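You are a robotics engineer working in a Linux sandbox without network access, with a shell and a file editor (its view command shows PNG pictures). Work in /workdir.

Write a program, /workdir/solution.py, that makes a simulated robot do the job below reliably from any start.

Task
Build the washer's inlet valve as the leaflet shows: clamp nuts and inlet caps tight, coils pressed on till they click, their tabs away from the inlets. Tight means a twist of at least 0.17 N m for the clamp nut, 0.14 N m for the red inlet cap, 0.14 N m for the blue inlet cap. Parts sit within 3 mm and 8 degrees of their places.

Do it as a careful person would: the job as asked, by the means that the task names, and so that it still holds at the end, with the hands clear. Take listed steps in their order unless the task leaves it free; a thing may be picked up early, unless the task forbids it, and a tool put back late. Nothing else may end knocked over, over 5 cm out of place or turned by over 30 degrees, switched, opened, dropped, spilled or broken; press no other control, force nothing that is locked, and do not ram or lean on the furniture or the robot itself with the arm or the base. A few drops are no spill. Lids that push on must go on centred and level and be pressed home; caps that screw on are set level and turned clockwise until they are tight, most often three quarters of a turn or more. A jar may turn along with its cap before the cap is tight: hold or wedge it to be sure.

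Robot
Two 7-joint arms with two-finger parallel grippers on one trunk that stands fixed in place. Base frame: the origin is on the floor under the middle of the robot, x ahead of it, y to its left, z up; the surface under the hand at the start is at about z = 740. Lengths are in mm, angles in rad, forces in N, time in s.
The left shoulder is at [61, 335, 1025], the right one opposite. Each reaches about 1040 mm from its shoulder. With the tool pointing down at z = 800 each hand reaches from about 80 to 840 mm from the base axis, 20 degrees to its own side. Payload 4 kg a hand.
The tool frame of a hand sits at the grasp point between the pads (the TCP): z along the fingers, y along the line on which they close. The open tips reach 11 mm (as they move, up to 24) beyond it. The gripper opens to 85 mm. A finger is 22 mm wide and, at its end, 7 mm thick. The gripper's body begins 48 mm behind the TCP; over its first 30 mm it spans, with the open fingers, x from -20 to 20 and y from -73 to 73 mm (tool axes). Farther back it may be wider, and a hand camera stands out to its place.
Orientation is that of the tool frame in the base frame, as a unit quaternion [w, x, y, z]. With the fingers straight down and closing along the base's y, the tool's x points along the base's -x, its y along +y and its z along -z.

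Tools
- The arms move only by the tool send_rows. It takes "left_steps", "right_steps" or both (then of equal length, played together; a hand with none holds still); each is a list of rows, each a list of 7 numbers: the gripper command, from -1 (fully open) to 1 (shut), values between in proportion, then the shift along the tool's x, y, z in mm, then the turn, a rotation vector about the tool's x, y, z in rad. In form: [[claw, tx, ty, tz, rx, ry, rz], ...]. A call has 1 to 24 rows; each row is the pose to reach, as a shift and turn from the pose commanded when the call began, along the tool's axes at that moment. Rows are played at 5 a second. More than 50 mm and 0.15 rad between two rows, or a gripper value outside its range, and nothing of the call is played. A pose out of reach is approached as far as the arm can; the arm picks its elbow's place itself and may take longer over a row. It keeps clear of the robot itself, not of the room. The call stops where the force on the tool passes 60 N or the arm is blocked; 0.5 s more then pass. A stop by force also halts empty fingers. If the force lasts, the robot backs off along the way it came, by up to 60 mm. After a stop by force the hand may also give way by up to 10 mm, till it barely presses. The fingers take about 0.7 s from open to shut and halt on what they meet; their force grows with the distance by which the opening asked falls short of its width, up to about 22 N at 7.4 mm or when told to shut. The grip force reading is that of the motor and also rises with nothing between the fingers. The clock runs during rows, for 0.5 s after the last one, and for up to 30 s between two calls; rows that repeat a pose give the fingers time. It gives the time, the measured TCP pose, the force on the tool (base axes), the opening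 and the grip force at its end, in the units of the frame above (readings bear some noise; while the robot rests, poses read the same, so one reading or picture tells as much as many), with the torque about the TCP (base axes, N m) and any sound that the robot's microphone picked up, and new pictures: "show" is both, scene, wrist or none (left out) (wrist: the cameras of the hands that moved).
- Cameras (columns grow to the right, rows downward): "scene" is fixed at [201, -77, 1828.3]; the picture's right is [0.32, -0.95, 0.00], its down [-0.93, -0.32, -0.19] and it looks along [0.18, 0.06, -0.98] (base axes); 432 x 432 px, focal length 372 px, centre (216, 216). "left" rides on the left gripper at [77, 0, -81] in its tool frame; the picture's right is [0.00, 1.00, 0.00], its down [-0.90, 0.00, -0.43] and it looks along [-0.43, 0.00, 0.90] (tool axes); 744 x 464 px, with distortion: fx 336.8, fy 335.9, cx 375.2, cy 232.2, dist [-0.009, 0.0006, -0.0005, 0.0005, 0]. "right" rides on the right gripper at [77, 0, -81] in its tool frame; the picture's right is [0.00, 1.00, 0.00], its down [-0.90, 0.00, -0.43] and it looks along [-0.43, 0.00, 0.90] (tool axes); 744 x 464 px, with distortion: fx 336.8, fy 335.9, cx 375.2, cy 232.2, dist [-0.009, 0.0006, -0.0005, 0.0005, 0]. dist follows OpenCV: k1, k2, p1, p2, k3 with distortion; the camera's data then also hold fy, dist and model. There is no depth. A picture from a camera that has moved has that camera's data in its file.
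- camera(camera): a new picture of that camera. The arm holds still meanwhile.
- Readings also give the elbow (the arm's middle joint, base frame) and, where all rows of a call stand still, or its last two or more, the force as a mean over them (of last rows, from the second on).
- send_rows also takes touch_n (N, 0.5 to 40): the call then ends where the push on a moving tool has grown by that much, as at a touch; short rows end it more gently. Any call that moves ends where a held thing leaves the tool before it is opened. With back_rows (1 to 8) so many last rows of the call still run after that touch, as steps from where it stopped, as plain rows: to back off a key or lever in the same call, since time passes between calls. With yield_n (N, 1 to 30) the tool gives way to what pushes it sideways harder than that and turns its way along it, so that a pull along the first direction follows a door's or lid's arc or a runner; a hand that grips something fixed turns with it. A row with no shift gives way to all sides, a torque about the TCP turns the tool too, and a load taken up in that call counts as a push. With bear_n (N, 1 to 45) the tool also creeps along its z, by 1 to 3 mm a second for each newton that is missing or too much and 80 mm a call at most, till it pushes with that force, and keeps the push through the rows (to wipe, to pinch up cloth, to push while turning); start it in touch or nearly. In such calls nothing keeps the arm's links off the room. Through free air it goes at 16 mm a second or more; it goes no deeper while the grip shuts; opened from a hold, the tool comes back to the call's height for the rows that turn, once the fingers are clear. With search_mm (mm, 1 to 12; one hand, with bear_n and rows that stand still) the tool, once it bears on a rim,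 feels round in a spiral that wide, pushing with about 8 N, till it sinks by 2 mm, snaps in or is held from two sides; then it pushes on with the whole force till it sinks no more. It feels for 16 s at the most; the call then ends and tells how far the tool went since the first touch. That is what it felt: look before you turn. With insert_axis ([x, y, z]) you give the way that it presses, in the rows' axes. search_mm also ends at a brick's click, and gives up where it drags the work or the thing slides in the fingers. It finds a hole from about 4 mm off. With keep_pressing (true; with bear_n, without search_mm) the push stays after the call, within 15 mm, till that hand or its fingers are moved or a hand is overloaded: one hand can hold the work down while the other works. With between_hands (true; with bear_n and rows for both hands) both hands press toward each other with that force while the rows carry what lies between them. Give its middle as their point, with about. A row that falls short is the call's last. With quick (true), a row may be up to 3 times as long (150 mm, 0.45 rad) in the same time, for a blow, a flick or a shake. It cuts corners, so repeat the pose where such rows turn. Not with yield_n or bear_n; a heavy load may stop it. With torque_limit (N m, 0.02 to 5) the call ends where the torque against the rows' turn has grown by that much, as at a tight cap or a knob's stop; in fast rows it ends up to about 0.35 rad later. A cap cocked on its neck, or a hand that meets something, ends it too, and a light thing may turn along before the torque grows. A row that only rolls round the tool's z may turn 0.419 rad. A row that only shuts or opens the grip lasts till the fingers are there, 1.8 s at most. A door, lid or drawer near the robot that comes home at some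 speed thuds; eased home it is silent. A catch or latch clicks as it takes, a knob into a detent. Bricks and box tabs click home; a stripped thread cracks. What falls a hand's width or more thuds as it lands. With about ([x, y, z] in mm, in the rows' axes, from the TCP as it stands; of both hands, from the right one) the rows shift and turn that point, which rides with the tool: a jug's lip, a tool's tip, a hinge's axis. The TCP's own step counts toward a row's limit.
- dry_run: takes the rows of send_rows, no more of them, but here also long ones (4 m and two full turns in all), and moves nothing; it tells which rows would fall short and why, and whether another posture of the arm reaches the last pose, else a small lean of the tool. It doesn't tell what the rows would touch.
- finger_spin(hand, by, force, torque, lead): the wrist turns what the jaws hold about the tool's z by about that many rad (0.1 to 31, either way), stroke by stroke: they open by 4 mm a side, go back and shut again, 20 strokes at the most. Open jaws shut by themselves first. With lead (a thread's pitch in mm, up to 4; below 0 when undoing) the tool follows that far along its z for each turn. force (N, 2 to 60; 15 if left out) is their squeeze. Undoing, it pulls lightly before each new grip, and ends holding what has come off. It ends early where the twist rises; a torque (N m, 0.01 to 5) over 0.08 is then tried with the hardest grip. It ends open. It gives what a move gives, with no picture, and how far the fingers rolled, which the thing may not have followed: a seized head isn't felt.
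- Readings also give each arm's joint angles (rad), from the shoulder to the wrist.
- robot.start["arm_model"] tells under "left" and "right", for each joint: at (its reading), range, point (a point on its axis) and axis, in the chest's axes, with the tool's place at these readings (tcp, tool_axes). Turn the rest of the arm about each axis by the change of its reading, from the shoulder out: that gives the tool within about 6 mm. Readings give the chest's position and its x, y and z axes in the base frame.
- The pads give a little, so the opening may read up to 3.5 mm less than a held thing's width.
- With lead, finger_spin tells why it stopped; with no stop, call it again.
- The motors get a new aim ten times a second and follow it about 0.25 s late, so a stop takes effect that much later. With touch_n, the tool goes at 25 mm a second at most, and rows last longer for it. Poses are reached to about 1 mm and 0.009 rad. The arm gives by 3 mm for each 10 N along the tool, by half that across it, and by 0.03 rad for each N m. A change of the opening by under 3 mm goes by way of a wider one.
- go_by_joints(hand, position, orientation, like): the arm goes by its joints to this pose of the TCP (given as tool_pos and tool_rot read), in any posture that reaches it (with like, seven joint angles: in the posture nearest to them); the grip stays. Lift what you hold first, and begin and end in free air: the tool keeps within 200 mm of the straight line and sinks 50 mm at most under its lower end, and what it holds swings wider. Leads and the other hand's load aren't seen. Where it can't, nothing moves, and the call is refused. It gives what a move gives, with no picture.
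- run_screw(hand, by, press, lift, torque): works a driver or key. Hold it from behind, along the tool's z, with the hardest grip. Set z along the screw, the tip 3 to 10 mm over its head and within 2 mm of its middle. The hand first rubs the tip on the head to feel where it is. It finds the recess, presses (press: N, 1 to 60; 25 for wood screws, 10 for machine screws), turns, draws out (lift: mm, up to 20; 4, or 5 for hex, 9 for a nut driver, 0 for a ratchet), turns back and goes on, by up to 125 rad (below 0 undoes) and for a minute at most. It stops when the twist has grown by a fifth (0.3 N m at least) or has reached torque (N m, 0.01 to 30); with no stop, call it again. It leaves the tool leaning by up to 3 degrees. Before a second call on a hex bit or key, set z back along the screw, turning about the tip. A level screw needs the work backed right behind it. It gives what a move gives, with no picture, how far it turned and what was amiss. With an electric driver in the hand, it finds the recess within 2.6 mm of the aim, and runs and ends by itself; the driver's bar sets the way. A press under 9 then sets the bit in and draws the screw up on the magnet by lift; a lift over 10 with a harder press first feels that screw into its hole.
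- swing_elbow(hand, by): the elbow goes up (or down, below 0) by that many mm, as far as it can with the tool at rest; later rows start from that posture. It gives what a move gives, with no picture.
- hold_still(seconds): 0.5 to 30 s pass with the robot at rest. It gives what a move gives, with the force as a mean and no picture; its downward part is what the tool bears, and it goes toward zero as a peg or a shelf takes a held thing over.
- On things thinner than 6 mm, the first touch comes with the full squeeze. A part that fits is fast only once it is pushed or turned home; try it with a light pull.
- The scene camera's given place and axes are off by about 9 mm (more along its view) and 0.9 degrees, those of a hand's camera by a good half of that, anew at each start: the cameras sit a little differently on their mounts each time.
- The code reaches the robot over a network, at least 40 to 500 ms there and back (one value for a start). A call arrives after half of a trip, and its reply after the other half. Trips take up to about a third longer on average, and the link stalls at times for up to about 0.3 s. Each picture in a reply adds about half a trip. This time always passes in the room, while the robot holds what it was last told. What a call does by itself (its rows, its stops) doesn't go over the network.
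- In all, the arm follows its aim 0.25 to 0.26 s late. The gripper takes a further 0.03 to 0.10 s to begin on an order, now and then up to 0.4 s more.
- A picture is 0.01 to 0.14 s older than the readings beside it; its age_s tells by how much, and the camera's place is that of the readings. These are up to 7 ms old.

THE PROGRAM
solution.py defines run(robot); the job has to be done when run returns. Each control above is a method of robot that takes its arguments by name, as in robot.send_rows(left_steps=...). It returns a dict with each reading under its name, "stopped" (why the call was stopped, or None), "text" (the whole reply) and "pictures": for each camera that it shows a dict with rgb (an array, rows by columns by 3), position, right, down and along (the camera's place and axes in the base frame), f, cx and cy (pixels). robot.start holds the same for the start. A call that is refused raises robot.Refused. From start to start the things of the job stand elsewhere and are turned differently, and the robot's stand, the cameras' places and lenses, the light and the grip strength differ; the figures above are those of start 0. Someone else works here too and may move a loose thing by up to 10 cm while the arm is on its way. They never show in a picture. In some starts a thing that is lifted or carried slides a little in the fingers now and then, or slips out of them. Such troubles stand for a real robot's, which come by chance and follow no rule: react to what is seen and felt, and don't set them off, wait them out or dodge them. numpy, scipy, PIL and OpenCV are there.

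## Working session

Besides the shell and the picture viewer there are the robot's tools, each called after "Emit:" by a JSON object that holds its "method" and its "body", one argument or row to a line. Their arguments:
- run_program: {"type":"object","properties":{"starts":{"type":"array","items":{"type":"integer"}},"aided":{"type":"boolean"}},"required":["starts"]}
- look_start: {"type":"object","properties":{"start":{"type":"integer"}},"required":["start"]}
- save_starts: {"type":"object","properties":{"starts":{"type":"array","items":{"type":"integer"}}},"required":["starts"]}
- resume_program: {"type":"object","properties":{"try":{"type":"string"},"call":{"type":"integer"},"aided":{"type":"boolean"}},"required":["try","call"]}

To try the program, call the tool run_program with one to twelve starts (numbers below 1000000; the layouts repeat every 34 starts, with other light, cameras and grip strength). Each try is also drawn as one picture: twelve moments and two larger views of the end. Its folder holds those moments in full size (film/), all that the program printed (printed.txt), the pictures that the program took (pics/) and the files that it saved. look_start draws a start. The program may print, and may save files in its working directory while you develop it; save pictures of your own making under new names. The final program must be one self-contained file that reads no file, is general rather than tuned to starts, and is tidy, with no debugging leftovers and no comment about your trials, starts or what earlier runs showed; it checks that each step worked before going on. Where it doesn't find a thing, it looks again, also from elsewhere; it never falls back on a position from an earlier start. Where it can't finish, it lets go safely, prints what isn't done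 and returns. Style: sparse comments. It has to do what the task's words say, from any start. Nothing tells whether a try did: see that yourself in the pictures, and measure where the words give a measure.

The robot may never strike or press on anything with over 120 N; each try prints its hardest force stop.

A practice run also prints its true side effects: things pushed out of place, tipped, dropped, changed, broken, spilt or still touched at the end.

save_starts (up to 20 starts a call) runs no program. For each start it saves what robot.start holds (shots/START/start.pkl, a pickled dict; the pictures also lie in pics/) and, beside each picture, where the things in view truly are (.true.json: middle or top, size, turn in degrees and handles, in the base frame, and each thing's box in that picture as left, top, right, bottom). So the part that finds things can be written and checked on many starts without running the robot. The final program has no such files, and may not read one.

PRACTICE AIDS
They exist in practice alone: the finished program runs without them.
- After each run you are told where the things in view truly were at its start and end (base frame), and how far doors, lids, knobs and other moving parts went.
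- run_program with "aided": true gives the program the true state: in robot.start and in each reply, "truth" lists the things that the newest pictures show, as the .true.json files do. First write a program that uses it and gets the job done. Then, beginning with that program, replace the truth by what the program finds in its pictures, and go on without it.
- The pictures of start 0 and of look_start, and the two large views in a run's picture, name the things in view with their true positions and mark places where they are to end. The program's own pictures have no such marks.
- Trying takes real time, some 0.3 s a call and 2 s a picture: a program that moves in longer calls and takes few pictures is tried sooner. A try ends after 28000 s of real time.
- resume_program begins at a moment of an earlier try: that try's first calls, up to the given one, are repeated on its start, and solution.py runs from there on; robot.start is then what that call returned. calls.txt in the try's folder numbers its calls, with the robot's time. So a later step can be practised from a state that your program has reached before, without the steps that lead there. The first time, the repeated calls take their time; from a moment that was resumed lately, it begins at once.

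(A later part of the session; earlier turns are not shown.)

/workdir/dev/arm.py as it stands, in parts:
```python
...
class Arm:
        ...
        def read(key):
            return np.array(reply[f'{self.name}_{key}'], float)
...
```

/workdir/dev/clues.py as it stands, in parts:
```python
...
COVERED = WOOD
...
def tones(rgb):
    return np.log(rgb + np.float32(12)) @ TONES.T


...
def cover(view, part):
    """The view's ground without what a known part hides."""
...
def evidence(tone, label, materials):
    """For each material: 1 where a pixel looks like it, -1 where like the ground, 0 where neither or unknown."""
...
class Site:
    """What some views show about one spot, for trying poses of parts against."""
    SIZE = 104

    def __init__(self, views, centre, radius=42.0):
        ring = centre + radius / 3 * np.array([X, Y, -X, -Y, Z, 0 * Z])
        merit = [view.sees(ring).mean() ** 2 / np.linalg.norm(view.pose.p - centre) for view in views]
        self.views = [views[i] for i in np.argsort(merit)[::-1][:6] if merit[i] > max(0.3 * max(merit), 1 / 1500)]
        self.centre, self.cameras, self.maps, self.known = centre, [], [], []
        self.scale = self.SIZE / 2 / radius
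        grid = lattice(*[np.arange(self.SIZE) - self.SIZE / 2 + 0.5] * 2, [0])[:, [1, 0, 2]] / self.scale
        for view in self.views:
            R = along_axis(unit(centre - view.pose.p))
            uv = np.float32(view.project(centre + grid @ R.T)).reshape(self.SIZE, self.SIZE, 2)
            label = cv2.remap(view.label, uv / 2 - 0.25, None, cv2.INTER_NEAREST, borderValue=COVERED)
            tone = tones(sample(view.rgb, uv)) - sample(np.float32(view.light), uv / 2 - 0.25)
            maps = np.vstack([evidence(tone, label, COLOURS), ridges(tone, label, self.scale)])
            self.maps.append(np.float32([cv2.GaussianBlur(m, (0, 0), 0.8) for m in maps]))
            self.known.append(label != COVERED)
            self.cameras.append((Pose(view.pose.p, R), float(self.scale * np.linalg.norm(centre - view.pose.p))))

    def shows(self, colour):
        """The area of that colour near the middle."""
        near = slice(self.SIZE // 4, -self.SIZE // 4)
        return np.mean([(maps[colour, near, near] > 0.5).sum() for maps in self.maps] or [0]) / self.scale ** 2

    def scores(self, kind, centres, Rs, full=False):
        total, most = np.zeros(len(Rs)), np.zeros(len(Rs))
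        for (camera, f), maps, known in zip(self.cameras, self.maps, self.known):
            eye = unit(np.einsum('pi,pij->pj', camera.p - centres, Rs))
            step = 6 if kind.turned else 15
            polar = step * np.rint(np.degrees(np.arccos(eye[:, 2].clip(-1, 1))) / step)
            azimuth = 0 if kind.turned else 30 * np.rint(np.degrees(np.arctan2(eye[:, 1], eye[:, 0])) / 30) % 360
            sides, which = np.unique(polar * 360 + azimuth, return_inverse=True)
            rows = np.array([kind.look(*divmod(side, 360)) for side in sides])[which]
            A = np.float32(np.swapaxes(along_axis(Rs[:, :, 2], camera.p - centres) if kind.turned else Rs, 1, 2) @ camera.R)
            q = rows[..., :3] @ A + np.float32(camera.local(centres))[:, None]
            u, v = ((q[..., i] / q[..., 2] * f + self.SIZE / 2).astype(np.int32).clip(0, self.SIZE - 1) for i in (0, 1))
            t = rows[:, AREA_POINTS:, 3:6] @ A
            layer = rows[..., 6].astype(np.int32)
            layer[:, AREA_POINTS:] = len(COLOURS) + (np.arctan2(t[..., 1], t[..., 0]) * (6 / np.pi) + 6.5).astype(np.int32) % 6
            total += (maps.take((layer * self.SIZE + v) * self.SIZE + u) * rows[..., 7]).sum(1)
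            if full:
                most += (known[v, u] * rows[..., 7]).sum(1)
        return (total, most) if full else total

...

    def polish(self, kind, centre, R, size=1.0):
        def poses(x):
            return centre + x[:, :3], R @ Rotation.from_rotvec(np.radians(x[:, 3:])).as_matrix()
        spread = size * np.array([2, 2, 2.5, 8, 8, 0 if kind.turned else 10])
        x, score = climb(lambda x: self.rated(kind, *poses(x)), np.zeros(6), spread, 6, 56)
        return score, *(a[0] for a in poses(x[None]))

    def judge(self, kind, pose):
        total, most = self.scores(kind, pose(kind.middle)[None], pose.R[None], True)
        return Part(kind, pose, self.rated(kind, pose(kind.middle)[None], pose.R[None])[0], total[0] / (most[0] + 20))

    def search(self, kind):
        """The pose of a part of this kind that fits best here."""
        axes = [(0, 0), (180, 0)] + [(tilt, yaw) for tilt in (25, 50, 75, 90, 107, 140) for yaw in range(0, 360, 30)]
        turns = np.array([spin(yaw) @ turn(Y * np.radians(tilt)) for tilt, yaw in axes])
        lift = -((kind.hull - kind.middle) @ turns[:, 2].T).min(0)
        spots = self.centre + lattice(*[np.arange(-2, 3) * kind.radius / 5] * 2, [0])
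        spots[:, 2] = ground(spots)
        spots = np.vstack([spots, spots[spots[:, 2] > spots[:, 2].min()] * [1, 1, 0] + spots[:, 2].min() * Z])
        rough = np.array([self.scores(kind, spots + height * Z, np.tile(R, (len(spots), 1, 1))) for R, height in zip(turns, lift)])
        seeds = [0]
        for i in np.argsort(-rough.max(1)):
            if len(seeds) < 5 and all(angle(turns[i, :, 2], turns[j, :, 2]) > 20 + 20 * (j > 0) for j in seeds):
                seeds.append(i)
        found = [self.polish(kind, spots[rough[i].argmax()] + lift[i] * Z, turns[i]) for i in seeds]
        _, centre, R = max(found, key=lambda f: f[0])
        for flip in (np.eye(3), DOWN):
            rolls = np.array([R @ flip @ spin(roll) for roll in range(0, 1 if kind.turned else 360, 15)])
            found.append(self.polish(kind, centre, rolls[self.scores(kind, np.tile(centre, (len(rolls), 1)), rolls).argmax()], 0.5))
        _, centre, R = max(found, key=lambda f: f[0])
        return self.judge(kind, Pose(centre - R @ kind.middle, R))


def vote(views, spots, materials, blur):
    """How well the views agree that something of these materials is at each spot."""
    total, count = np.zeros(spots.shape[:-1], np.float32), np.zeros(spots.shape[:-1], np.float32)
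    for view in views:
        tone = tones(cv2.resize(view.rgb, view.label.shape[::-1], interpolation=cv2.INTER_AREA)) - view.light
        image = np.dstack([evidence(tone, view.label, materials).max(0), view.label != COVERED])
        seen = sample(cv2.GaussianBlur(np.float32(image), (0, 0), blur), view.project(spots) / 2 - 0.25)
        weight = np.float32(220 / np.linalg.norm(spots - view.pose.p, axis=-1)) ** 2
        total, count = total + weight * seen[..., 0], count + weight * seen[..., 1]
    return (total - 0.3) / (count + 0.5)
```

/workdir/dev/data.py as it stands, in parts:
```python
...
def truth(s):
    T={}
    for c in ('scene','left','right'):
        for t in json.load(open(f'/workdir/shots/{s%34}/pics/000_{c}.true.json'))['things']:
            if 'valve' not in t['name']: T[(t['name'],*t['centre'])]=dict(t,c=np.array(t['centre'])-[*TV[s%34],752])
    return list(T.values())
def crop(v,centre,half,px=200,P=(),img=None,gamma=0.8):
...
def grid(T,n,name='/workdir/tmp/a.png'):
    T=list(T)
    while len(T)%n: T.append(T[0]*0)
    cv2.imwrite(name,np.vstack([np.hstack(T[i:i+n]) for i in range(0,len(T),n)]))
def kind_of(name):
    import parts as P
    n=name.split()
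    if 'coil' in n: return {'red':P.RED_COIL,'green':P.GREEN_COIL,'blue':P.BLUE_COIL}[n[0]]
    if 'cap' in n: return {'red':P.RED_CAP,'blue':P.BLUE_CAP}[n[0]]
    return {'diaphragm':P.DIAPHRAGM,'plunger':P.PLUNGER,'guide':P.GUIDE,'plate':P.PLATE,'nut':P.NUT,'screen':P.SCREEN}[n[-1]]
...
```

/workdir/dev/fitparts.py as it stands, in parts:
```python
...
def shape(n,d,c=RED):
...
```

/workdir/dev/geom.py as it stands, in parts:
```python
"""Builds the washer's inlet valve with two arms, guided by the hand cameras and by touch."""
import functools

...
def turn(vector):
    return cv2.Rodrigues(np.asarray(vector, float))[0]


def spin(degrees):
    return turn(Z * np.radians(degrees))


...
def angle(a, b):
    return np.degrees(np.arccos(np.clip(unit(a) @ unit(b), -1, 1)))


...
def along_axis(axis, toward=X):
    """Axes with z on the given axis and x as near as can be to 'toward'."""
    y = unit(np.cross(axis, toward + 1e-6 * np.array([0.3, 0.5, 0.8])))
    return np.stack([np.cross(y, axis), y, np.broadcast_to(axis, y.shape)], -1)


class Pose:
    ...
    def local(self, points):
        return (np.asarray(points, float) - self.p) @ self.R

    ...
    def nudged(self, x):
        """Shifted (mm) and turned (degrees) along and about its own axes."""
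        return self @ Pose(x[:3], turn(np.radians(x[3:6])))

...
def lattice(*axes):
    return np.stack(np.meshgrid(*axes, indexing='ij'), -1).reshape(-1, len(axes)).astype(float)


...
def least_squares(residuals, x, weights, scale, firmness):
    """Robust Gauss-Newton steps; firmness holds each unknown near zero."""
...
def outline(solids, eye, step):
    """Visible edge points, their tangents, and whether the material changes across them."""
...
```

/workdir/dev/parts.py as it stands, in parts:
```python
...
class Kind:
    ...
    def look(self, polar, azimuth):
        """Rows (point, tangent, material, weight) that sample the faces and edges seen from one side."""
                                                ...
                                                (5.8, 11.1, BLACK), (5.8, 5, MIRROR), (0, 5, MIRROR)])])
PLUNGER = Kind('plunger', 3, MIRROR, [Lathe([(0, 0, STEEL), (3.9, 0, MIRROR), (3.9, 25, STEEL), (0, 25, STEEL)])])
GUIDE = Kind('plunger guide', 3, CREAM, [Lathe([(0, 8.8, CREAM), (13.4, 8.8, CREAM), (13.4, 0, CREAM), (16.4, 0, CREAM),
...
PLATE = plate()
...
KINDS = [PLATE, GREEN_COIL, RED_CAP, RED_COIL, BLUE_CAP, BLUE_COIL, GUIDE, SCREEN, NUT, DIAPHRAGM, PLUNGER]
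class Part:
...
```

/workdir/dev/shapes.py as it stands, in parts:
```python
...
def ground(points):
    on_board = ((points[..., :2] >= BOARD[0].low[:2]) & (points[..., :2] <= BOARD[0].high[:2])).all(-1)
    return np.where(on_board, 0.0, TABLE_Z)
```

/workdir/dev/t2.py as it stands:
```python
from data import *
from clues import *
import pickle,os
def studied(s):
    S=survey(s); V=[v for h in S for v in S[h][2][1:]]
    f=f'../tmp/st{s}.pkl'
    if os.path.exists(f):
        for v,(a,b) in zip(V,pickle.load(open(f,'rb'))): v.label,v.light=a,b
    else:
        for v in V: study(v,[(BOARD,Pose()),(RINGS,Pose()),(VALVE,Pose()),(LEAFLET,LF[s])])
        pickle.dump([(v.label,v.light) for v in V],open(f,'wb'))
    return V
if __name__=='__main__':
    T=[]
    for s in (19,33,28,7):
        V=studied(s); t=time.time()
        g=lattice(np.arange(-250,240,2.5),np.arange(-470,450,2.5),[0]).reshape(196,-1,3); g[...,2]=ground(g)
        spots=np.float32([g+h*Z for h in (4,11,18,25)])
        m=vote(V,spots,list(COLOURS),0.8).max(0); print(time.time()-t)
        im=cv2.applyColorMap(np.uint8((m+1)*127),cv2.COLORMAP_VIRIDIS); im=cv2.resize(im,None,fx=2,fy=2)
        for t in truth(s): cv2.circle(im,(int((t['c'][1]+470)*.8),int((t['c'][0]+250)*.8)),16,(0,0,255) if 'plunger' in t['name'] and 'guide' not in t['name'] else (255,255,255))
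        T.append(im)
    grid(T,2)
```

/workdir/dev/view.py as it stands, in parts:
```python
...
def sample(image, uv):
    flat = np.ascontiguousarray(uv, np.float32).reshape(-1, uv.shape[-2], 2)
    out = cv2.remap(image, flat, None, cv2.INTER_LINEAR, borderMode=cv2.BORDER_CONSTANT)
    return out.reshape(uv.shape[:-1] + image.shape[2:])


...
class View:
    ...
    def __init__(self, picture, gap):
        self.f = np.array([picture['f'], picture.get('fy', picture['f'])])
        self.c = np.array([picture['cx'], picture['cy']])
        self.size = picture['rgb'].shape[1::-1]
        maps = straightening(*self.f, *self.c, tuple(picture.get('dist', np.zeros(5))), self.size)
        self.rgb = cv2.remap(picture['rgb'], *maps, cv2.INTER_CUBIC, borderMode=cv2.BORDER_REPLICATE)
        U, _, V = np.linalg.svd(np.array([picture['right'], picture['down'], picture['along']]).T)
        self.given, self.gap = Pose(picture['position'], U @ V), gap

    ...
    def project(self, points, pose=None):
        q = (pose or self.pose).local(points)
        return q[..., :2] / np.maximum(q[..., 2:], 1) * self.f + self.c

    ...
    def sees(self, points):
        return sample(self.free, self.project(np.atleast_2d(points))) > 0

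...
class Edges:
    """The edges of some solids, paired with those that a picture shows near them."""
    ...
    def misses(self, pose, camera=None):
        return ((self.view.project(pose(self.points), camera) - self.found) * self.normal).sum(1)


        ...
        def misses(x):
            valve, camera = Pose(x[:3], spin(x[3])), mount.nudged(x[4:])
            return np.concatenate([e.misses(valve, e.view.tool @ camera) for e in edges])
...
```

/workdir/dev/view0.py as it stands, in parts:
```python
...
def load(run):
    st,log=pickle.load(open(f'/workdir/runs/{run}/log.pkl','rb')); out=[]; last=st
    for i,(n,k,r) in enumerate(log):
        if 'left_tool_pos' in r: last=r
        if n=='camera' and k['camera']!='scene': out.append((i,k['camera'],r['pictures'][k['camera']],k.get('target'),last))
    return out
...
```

View /workdir/tmp/a.png

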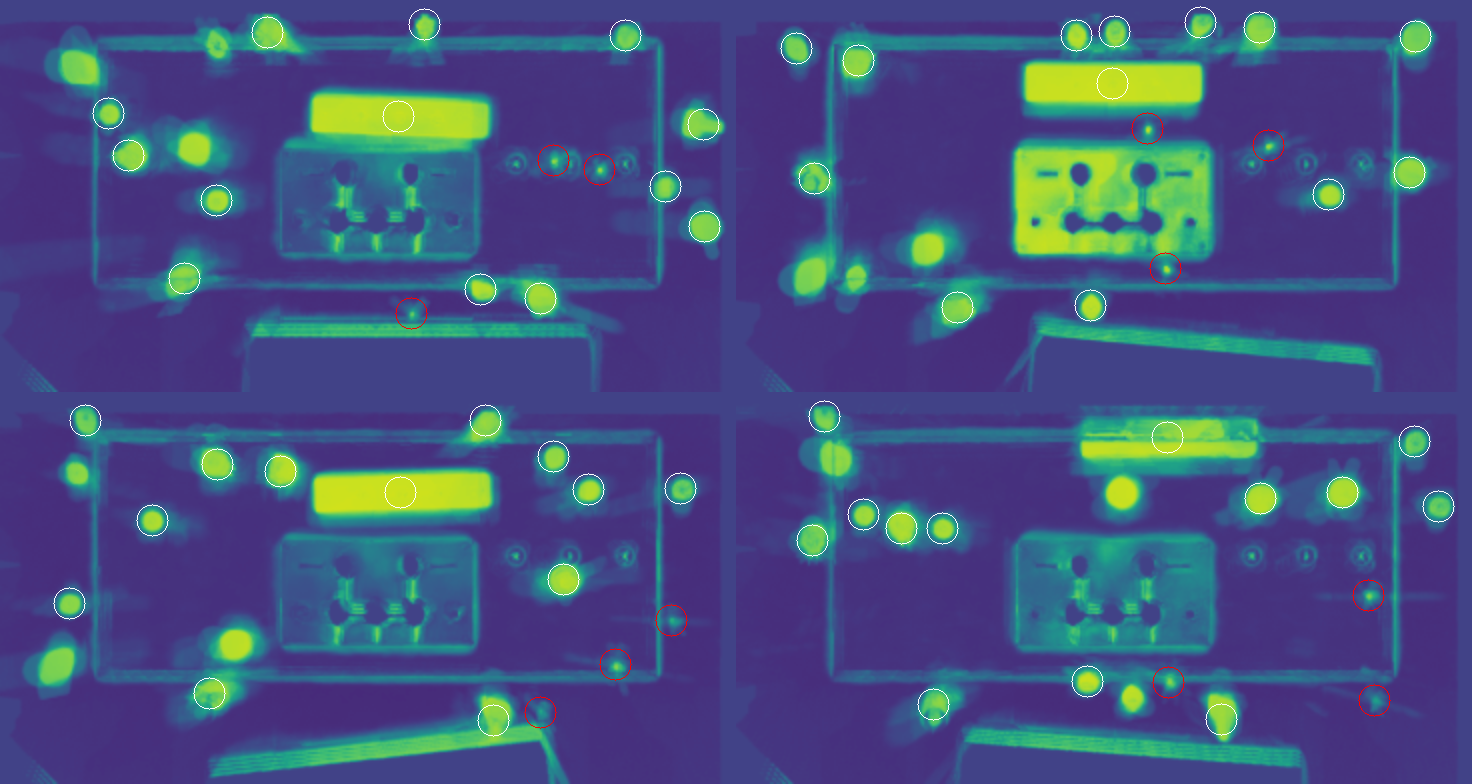

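```bash
cd /workdir/dev; python3 - <<'E'
s=open('clues.py').read()
s=s[:s.index('def vote(')]
s+='''def votes(views, spots, colours):
    """For each colour: how well the views agree that something of it is at each spot."""
    total, count = np.zeros((len(colours),) + spots.shape[:-1], np.float32), np.zeros(spots.shape[:-1], np.float32)
    for view in views:
        tone = tones(cv2.resize(view.rgb, view.label.shape[::-1], interpolation=cv2.INTER_AREA)) - view.light
        uv = np.float32(view.project(spots) / 2 - 0.25)
        weight = np.float32(220 / np.linalg.norm(spots - view.pose.p, axis=-1)) ** 2
        count += weight * sample(np.float32(view.label != COVERED), uv)
        for layer, image in zip(total, evidence(tone, view.label, colours)):
            layer += weight * sample(cv2.GaussianBlur(np.float32(image), (0, 0), 0.8), uv)
    return dict(zip(colours, (total - 0.3) / (count + 0.5)))


def refine(part, views, reaches=(3, 2, 1.5)):
    """Fits the part's edges to those in the views."""
    kind, pose = part.kind, part.pose
    views = [view for view in views if view.sees(pose(kind.hull)).mean() > 0.4]
    for reach in reaches if views else ():
        edges = [Edges(view, kind.solids, pose, reach, 1 + kind.radius / 30) for view in views]

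        def moved(x):
            return (pose @ Pose(kind.middle)).nudged(x) @ Pose(-kind.middle)
        pose = moved(least_squares(lambda x: np.concatenate([e.misses(moved(x)) for e in edges]), np.zeros(6),
                                   np.concatenate([e.weight for e in edges]), reach / 3,
                                   np.array([1, 1, 1, 0.1, 0.1, 1e6 if kind.turned else 0.1])))
    return pose


def plate_at(views, spots, vote):
    """The plate, from the largest patch of steel."""
    count, labels, stats, _ = cv2.connectedComponentsWithStats(cv2.morphologyEx(
        np.uint8(vote > 0.1), cv2.MORPH_CLOSE, np.ones((5, 5), np.uint8)))
    if count < 2:
        return []
    patch = spots[labels == 1 + stats[1:, cv2.CC_STAT_AREA].argmax()]
    centre = patch.mean(0)
    R = along_axis(Z, np.cross(np.linalg.eigh(np.cov((patch - centre).T * [[1], [1], [0]] + 1e-3 * np.eye(3, len(patch))))[1][:, 2], Z))
    site = Site(views, centre, 150, 208)
    found = [site.polish(PLATE, centre * [1, 1, 0] + z * Z, R @ turn(Y * np.radians(tilt)), (5, 8, 4, 1.5, 8, 2))
             for tilt, z in ((0, 6), (0, -6), (18, 1), (-18, 1), (180, 6))]
    _, centre, R = site.polish(PLATE, *max(found, key=lambda f: f[0])[1:], (1.5, 2, 2, 0.5, 4, 0.6))
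    return [site.judge(PLATE, Pose(centre - R @ PLATE.middle, R))]


def locate(views, wanted, known=(), near=None):
    """The best few parts of each wanted kind (kind: count) that the views show, but for the known ones."""
    views = [copy.copy(view) for view in views]
    spots = lattice(np.arange(-245, 290, 2.5), np.arange(-490, 450, 2.5), [0]).reshape(214, -1, 3)
    spots[..., 2] = ground(spots)
    layers = np.float32([spots + height * Z for height in (5, 12, 24)])
    found, fresh = [], list(known)
    for stage in ([PLATE], KINDS[1:-1], [PLUNGER]):
        for part in fresh:
            for view in views:
                view.label = cover(view, part)
        kinds, fresh, guesses = [kind for kind in stage if wanted.get(kind)], [], []
        vote = votes(views, layers, list({kind.colour for kind in kinds})) if kinds else {}
        for kind in kinds:
            best = vote[kind.colour].max(0)
            if kind is PLATE:
                guesses += plate_at(views, spots, best)
                continue
            best = cv2.GaussianBlur(best, (0, 0), 0.5 if kind is PLUNGER else 2)
            peaks = np.flatnonzero((best == cv2.dilate(best, np.ones((9, 9), np.uint8))) & (best > -0.45))
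            for peak in peaks[np.argsort(-best.flat[peaks])][:wanted[kind] + (6 if kind is PLUNGER else 3)]:
                site = Site(views, spots.reshape(-1, 3)[peak] + kind.middle)
                if site.views:
                    guesses.append(site.search(kind))
        for part in sorted(guesses, key=lambda part: -part.score * abs(part.fit)):
            part.why = 'full' if sum(other.kind is part.kind for other in fresh) >= wanted[part.kind] else 'overlap' if any(  #DEV
                np.linalg.norm(other.centre - part.centre) < 18 for other in fresh) else 'weak'  #DEV
            REJECTS.append(part)  #DEV
            if (part.fit > 0.12 and sum(other.kind is part.kind for other in fresh) < wanted[part.kind]
                    and all(np.linalg.norm(other.centre - part.centre) > 18 for other in fresh)):
                fresh.append(part)
        found += fresh
    return found
REJECTS = []  #DEV
'''
s=s.replace('''    SIZE = 104

    def __init__(self, views, centre, radius=42.0):''','''
    def __init__(self, views, centre, radius=42.0, size=104):
        self.SIZE = size''').replace('self.SIZE','self.size')
s=s.replace('''    def polish(self, kind, centre, R, size=1.0):''','''    def polish(self, kind, centre, R, spread):''').replace('''        spread = size * np.array([2, 2, 2.5, 8, 8, 0 if kind.turned else 10])
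''','').replace('''lift[i] * Z, turns[i])''','''lift[i] * Z, turns[i], spread)''').replace('.argmax()], 0.5))','.argmax()], spread / 2))').replace('''        seeds = [0]
''','''        seeds, spread = [0], np.array([2, 2, 2.5, 8, 8, 0 if kind.turned else 10])
''').replace("pose.R[None])[0], total[0]","pose.R[None])[0] / len(self.views), total[0]")
s=s[:s.index('    def shows(')]+s[s.index('    def scores('):]
open('clues.py','w').write(s)
E
sed -i 's/^import functools/import copy\nimport functools/' geom.py
sed -i "s/PLUNGER = Kind('plunger', 3, MIRROR/PLUNGER = Kind('plunger', 3, STEEL/" parts.py
cat > t3.py <<'E'
from t2 import *
import clues
def report(s,found,rej=True):
    T=truth(s); out=[]
    for p in found:
        c=p.pose(p.kind.middle+(6*X if 'coil' in p.kind.name else 0)); tilt=angle(p.pose.axis,Z)
        ts=[t for t in T if kind_of(t['name']) is p.kind]; t=min(ts,key=lambda t:np.linalg.norm(t['c']-c)) if ts else None
        d=np.linalg.norm(t['c']-c) if t else 99
        if d<15: T.remove(t)
        bad=d<15 and (d>2.5 or abs(tilt-t['tilt'])>6) and not(p.kind is PLUNGER and abs(180-tilt-t['tilt'])<6 and d<2.5)
        if bad or d>=15 or p.fit<.3 or t['tilt']: out.append('%s%s %s tilt %.0f/%s d %.1f sc %.0f fit %.2f'%('!! ' if bad else '?? ' if d>=15 and 'cap' not in p.kind.name and 'nut' not in p.kind.name else '',p.kind.name,c.round(),tilt,t['tilt'] if d<15 else '-',min(d,99),p.score,p.fit))
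    out+=['!! MISSED %s %s %s'%(t['name'],t['c'].round(),t['tilt']) for t in T]
    if rej:
        r=[p for p in clues.REJECTS if p not in found and all(np.linalg.norm(p.centre-q.centre)>15 for q in found)]
        out.append('false: '+', '.join('%s %s %.2f'%(p.kind.name,p.centre[:2].round(),p.fit) for p in sorted(r,key=lambda p:-p.fit)[:2]))
    return out
if __name__=='__main__':
  for s in map(int,sys.argv[1:]):
    V=studied(s); t=time.time(); clues.REJECTS.clear()
    found=locate(V,{k:k.count for k in KINDS}); pickle.dump([(KINDS.index(p.kind),p.pose,p.score,p.fit) for p in found],open(f'../tmp/found{s}.pkl','wb'))
    print('==',s,len(found),'%.0fs'%(time.time()-t)); print('\n'.join(report(s,found)),flush=True)
E
python3 t3.py 19 33 > /tmp/o1 2>&1 & python3 t3.py 28 7 > /tmp/o2 2>&1; wait; cat /tmp/o1 /tmp/o2
```

```text
== 19 19 22s
red inlet cap [ -66. -228.   16.] tilt 179/- d 99.0 sc 1445 fit 0.81
plunger guide [-95. 408.   0.] tilt 107/107 d 0.7 sc 1180 fit 0.76
blue inlet cap [-165. -371.    9.] tilt 158/- d 99.0 sc 1115 fit 0.75
!! blue coil [ -55. -310.   13.] tilt 179/0 d 0.9 sc 833 fit 0.51
green coil [-209. -136.    8.] tilt 37/36 d 0.7 sc 662 fit 0.60
!! red coil [  98. -251.   14.] tilt 179/0 d 11.9 sc 689 fit 0.55
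diaphragm [112. 131.  -0.] tilt 52/49 d 0.5 sc 334 fit 0.58
diaphragm [-206.  312.   -1.] tilt 42/40 d 0.7 sc 339 fit 0.51
?? filter screen [-195. -200.   15.] tilt 27/- d 99.0 sc 298 fit 0.48
!! diaphragm [-16. 360.   0.] tilt 144/90 d 1.7 sc 288 fit 0.49
clamp nut [-218.   61.   -1.] tilt 82/- d 99.0 sc 150 fit 0.26
?? plunger [171.  14.  -7.] tilt 88/- d 42.5 sc 51 fit 0.51
!! MISSED steel plunger [142.  44.   0.] 0
!! MISSED filter screen [-220.   60.   -1.] 77
false: plunger [172. -41.] 0.38, plunger [172. -36.] 0.36
== 33 18 22s
red inlet cap [  59. -231.   16.] tilt 179/- d 99.0 sc 1404 fit 0.81
blue inlet cap [  92. -377.    4.] tilt 178/- d 99.0 sc 1369 fit 0.79
!! red coil [-176. -319.   13.] tilt 179/0 d 3.2 sc 1003 fit 0.63
clamp nut [  95. -321.   10.] tilt 5/- d 99.0 sc 504 fit 0.70
!! filter screen [-206.  -45.    1.] tilt 17/0 d 1.2 sc 450 fit 0.71
!! green coil [ 136. -199.    2.] tilt 37/90 d 6.7 sc 531 fit 0.39
!! blue coil [ -27. -372.    2.] tilt 178/0 d 0.6 sc 548 fit 0.33
?? diaphragm [ 45. -99.   8.] tilt 179/- d 99.0 sc 237 fit 0.35
?? diaphragm [ 53. -54.  -5.] tilt 179/- d 99.0 sc 178 fit 0.37
?? diaphragm [ 52. -11.   9.] tilt 179/- d 99.0 sc 106 fit 0.24
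?? plunger [ -7. 271.   4.] tilt 93/- d 99.0 sc 143 fit 0.35
!! MISSED rubber diaphragm [-222.  111.   -6.] 0
!! MISSED rubber diaphragm [ -7. 271.   6.] 0
!! MISSED steel plunger [85. 67. 12.] 0
!! MISSED rubber diaphragm [-211.    3.   -6.] 0
!! MISSED clamp nut [-189. -395.   -2.] 0
false: filter screen [-190. -396.] 0.54, plunger [176. -17.] 0.51
== 28 18 25s
red inlet cap [  89. -398.    4.] tilt 179/- d 99.0 sc 1364 fit 0.82
blue inlet cap [  64. -177.   15.] tilt 179/- d 99.0 sc 1360 fit 0.80
plunger guide [160. 147.  -0.] tilt 107/107 d 0.4 sc 947 fit 0.59
clamp nut [-149. -374.   -2.] tilt 4/- d 66.1 sc 620 fit 0.77
plunger guide [-215.  136.   14.] tilt 26/28 d 0.8 sc 505 fit 0.67
!! blue coil [ 128. -209.    2.] tilt 176/0 d 1.6 sc 633 fit 0.41
?? plunger [179. 196.  -3.] tilt 75/- d 30.1 sc 141 fit 0.55
?? plunger [181. 177.  -3.] tilt 73/- d 41.9 sc 114 fit 0.52
?? plunger [188. 126.  -5.] tilt 102/- d 87.9 sc 100 fit 0.59
!! MISSED steel plunger [150. 205.   0.] 0
!! MISSED steel plunger [ 35. 369.   0.] 0
!! MISSED steel plunger [ 91. 299.  12.] 0
!! MISSED clamp nut [-214. -363.   -2.] 0
false: plunger [200.  39.] 0.58, plunger [203.  21.] 0.58
== 7 19 22s
retainer plate [-193.   69.   -1.] tilt 20/18 d 0.8 sc 4121 fit 0.54
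red inlet cap [-125.   11.   16.] tilt 1/- d 99.0 sc 1351 fit 0.87
blue inlet cap [-166. -346.   15.] tilt 1/- d 99.0 sc 1120 fit 0.82
clamp nut [130.  24.  -2.] tilt 4/- d 99.0 sc 664 fit 0.75
?? plunger guide [136. 132.  16.] tilt 40/- d 28.8 sc 713 fit 0.59
!! filter screen [ -97. -311.   13.] tilt 7/0 d 1.5 sc 515 fit 0.68
clamp nut [148. 139.  -2.] tilt 66/- d 99.0 sc 399 fit 0.54
diaphragm [112. -32.  -0.] tilt 50/48 d 0.6 sc 376 fit 0.53
?? plunger [198. -68.  -8.] tilt 87/- d 99.0 sc 53 fit 0.56
?? plunger [ 193. -124.   -9.] tilt 87/- d 99.0 sc 44 fit 0.48
!! MISSED steel plunger [136. 328.   0.] 0
!! MISSED plunger guide [159. 137.   0.] 107
!! MISSED steel plunger [113.  71.   0.] 0
!! MISSED clamp nut [-220. -360.   -2.] 0
false: plunger [195. -85.] 0.55, plunger [202.  47.] 0.30
```

```bash
cd /workdir/dev; cat > dbg.py <<'E'
from t2 import *
def found(s): return [Part(KINDS[k],p,a,b) for k,p,a,b in pickle.load(open(f'../tmp/found{s}.pkl','rb'))]
def show(V,c,part=None,n=3,half=32,px=180,maps=None):
    site=Site(V,np.array(c,float)); T=[]
    for i in range(n):
        if i>=len(site.views): T+=[np.zeros((px,px,3),'uint8')]*(1+2*(maps is not None)); continue
        v=site.views[i]; P=part.pose(outline(part.kind.solids,part.pose.local(v.pose.p),3.5)[0]) if part else ()
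        T.append(crop(v,c,half,px,P))
        if maps is not None:
            for m in (site.maps[i][maps],site.maps[i][10:].max(0)): T.append(cv2.resize(cv2.applyColorMap(np.uint8((m+1)*127),cv2.COLORMAP_VIRIDIS),(px,px)))
    return T
E
cat > /tmp/t.py <<'E'
from dbg import *
T=[]
for s,c in ((19,(-55,-310,13)),(19,(98,-251,14)),(19,(-66,-228,16)),(19,(-195,-200,15)),(19,(-16,360,0)),(19,(171,14,-7)),(33,(136,-199,2)),(33,(-190,-396,0))):
    V=studied(s); F=found(s); p=min(F,key=lambda p:np.linalg.norm(p.centre-c)); p=p if np.linalg.norm(p.centre-c)<20 else None
    T+=show(V,c,p,px=165,maps=p.kind.colour if p else BRASS)
grid(T,9)
E
python3 -c "exec(open('/tmp/t.py').read())"
```

```text
(no output)
```

View /workdir/tmp/a.png

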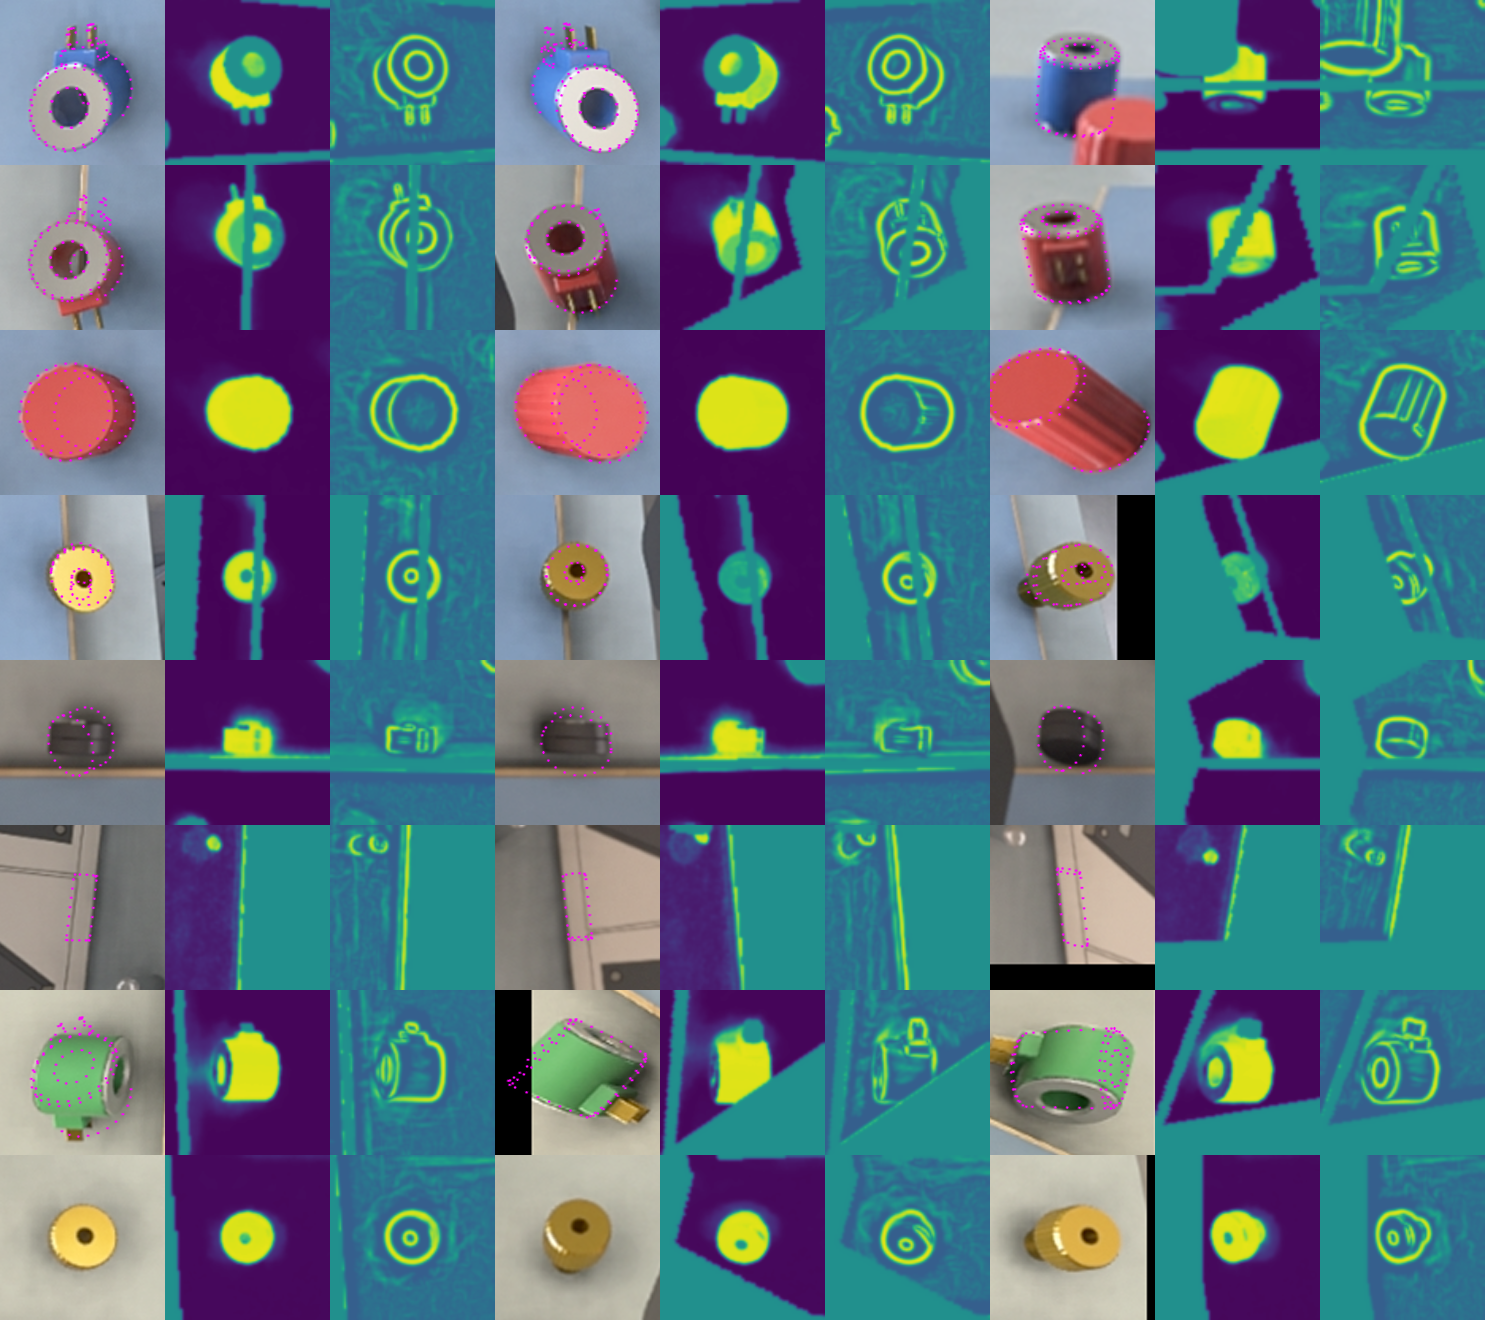

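```bash
cd /workdir/dev; cat > /tmp/t.py <<'E'
from dbg import *
T=[]
for k in (RED_CAP,RED_COIL,NUT,GUIDE):
  for polar in (0,24,90,156,180):
    R=spin(30)@turn(Y*np.radians(polar)); eye=k.middle+250*R[:,2]; im=np.full((240,240,3),255,'uint8')
    rows=k.look(polar,30); q=(rows[:,:3]@R)[:,:2]*4+120
    for i,(p,r) in enumerate(zip(q,rows)): cv2.circle(im,tuple(map(int,p)),2,(0,0,0) if i>=AREA_POINTS else (0,0,255) if r[6]==k.colour else (255,100,0),-1)
    cv2.putText(im,'%d %.0f %.0f'%(polar,rows[:AREA_POINTS,7].sum(),rows[AREA_POINTS:,7].sum()),(2,14),0,.5,(0,0,0)); T.append(im)
grid(T,5)
E
python3 -c "exec(open('/tmp/t.py').read())"
```

```text
(no output)
```

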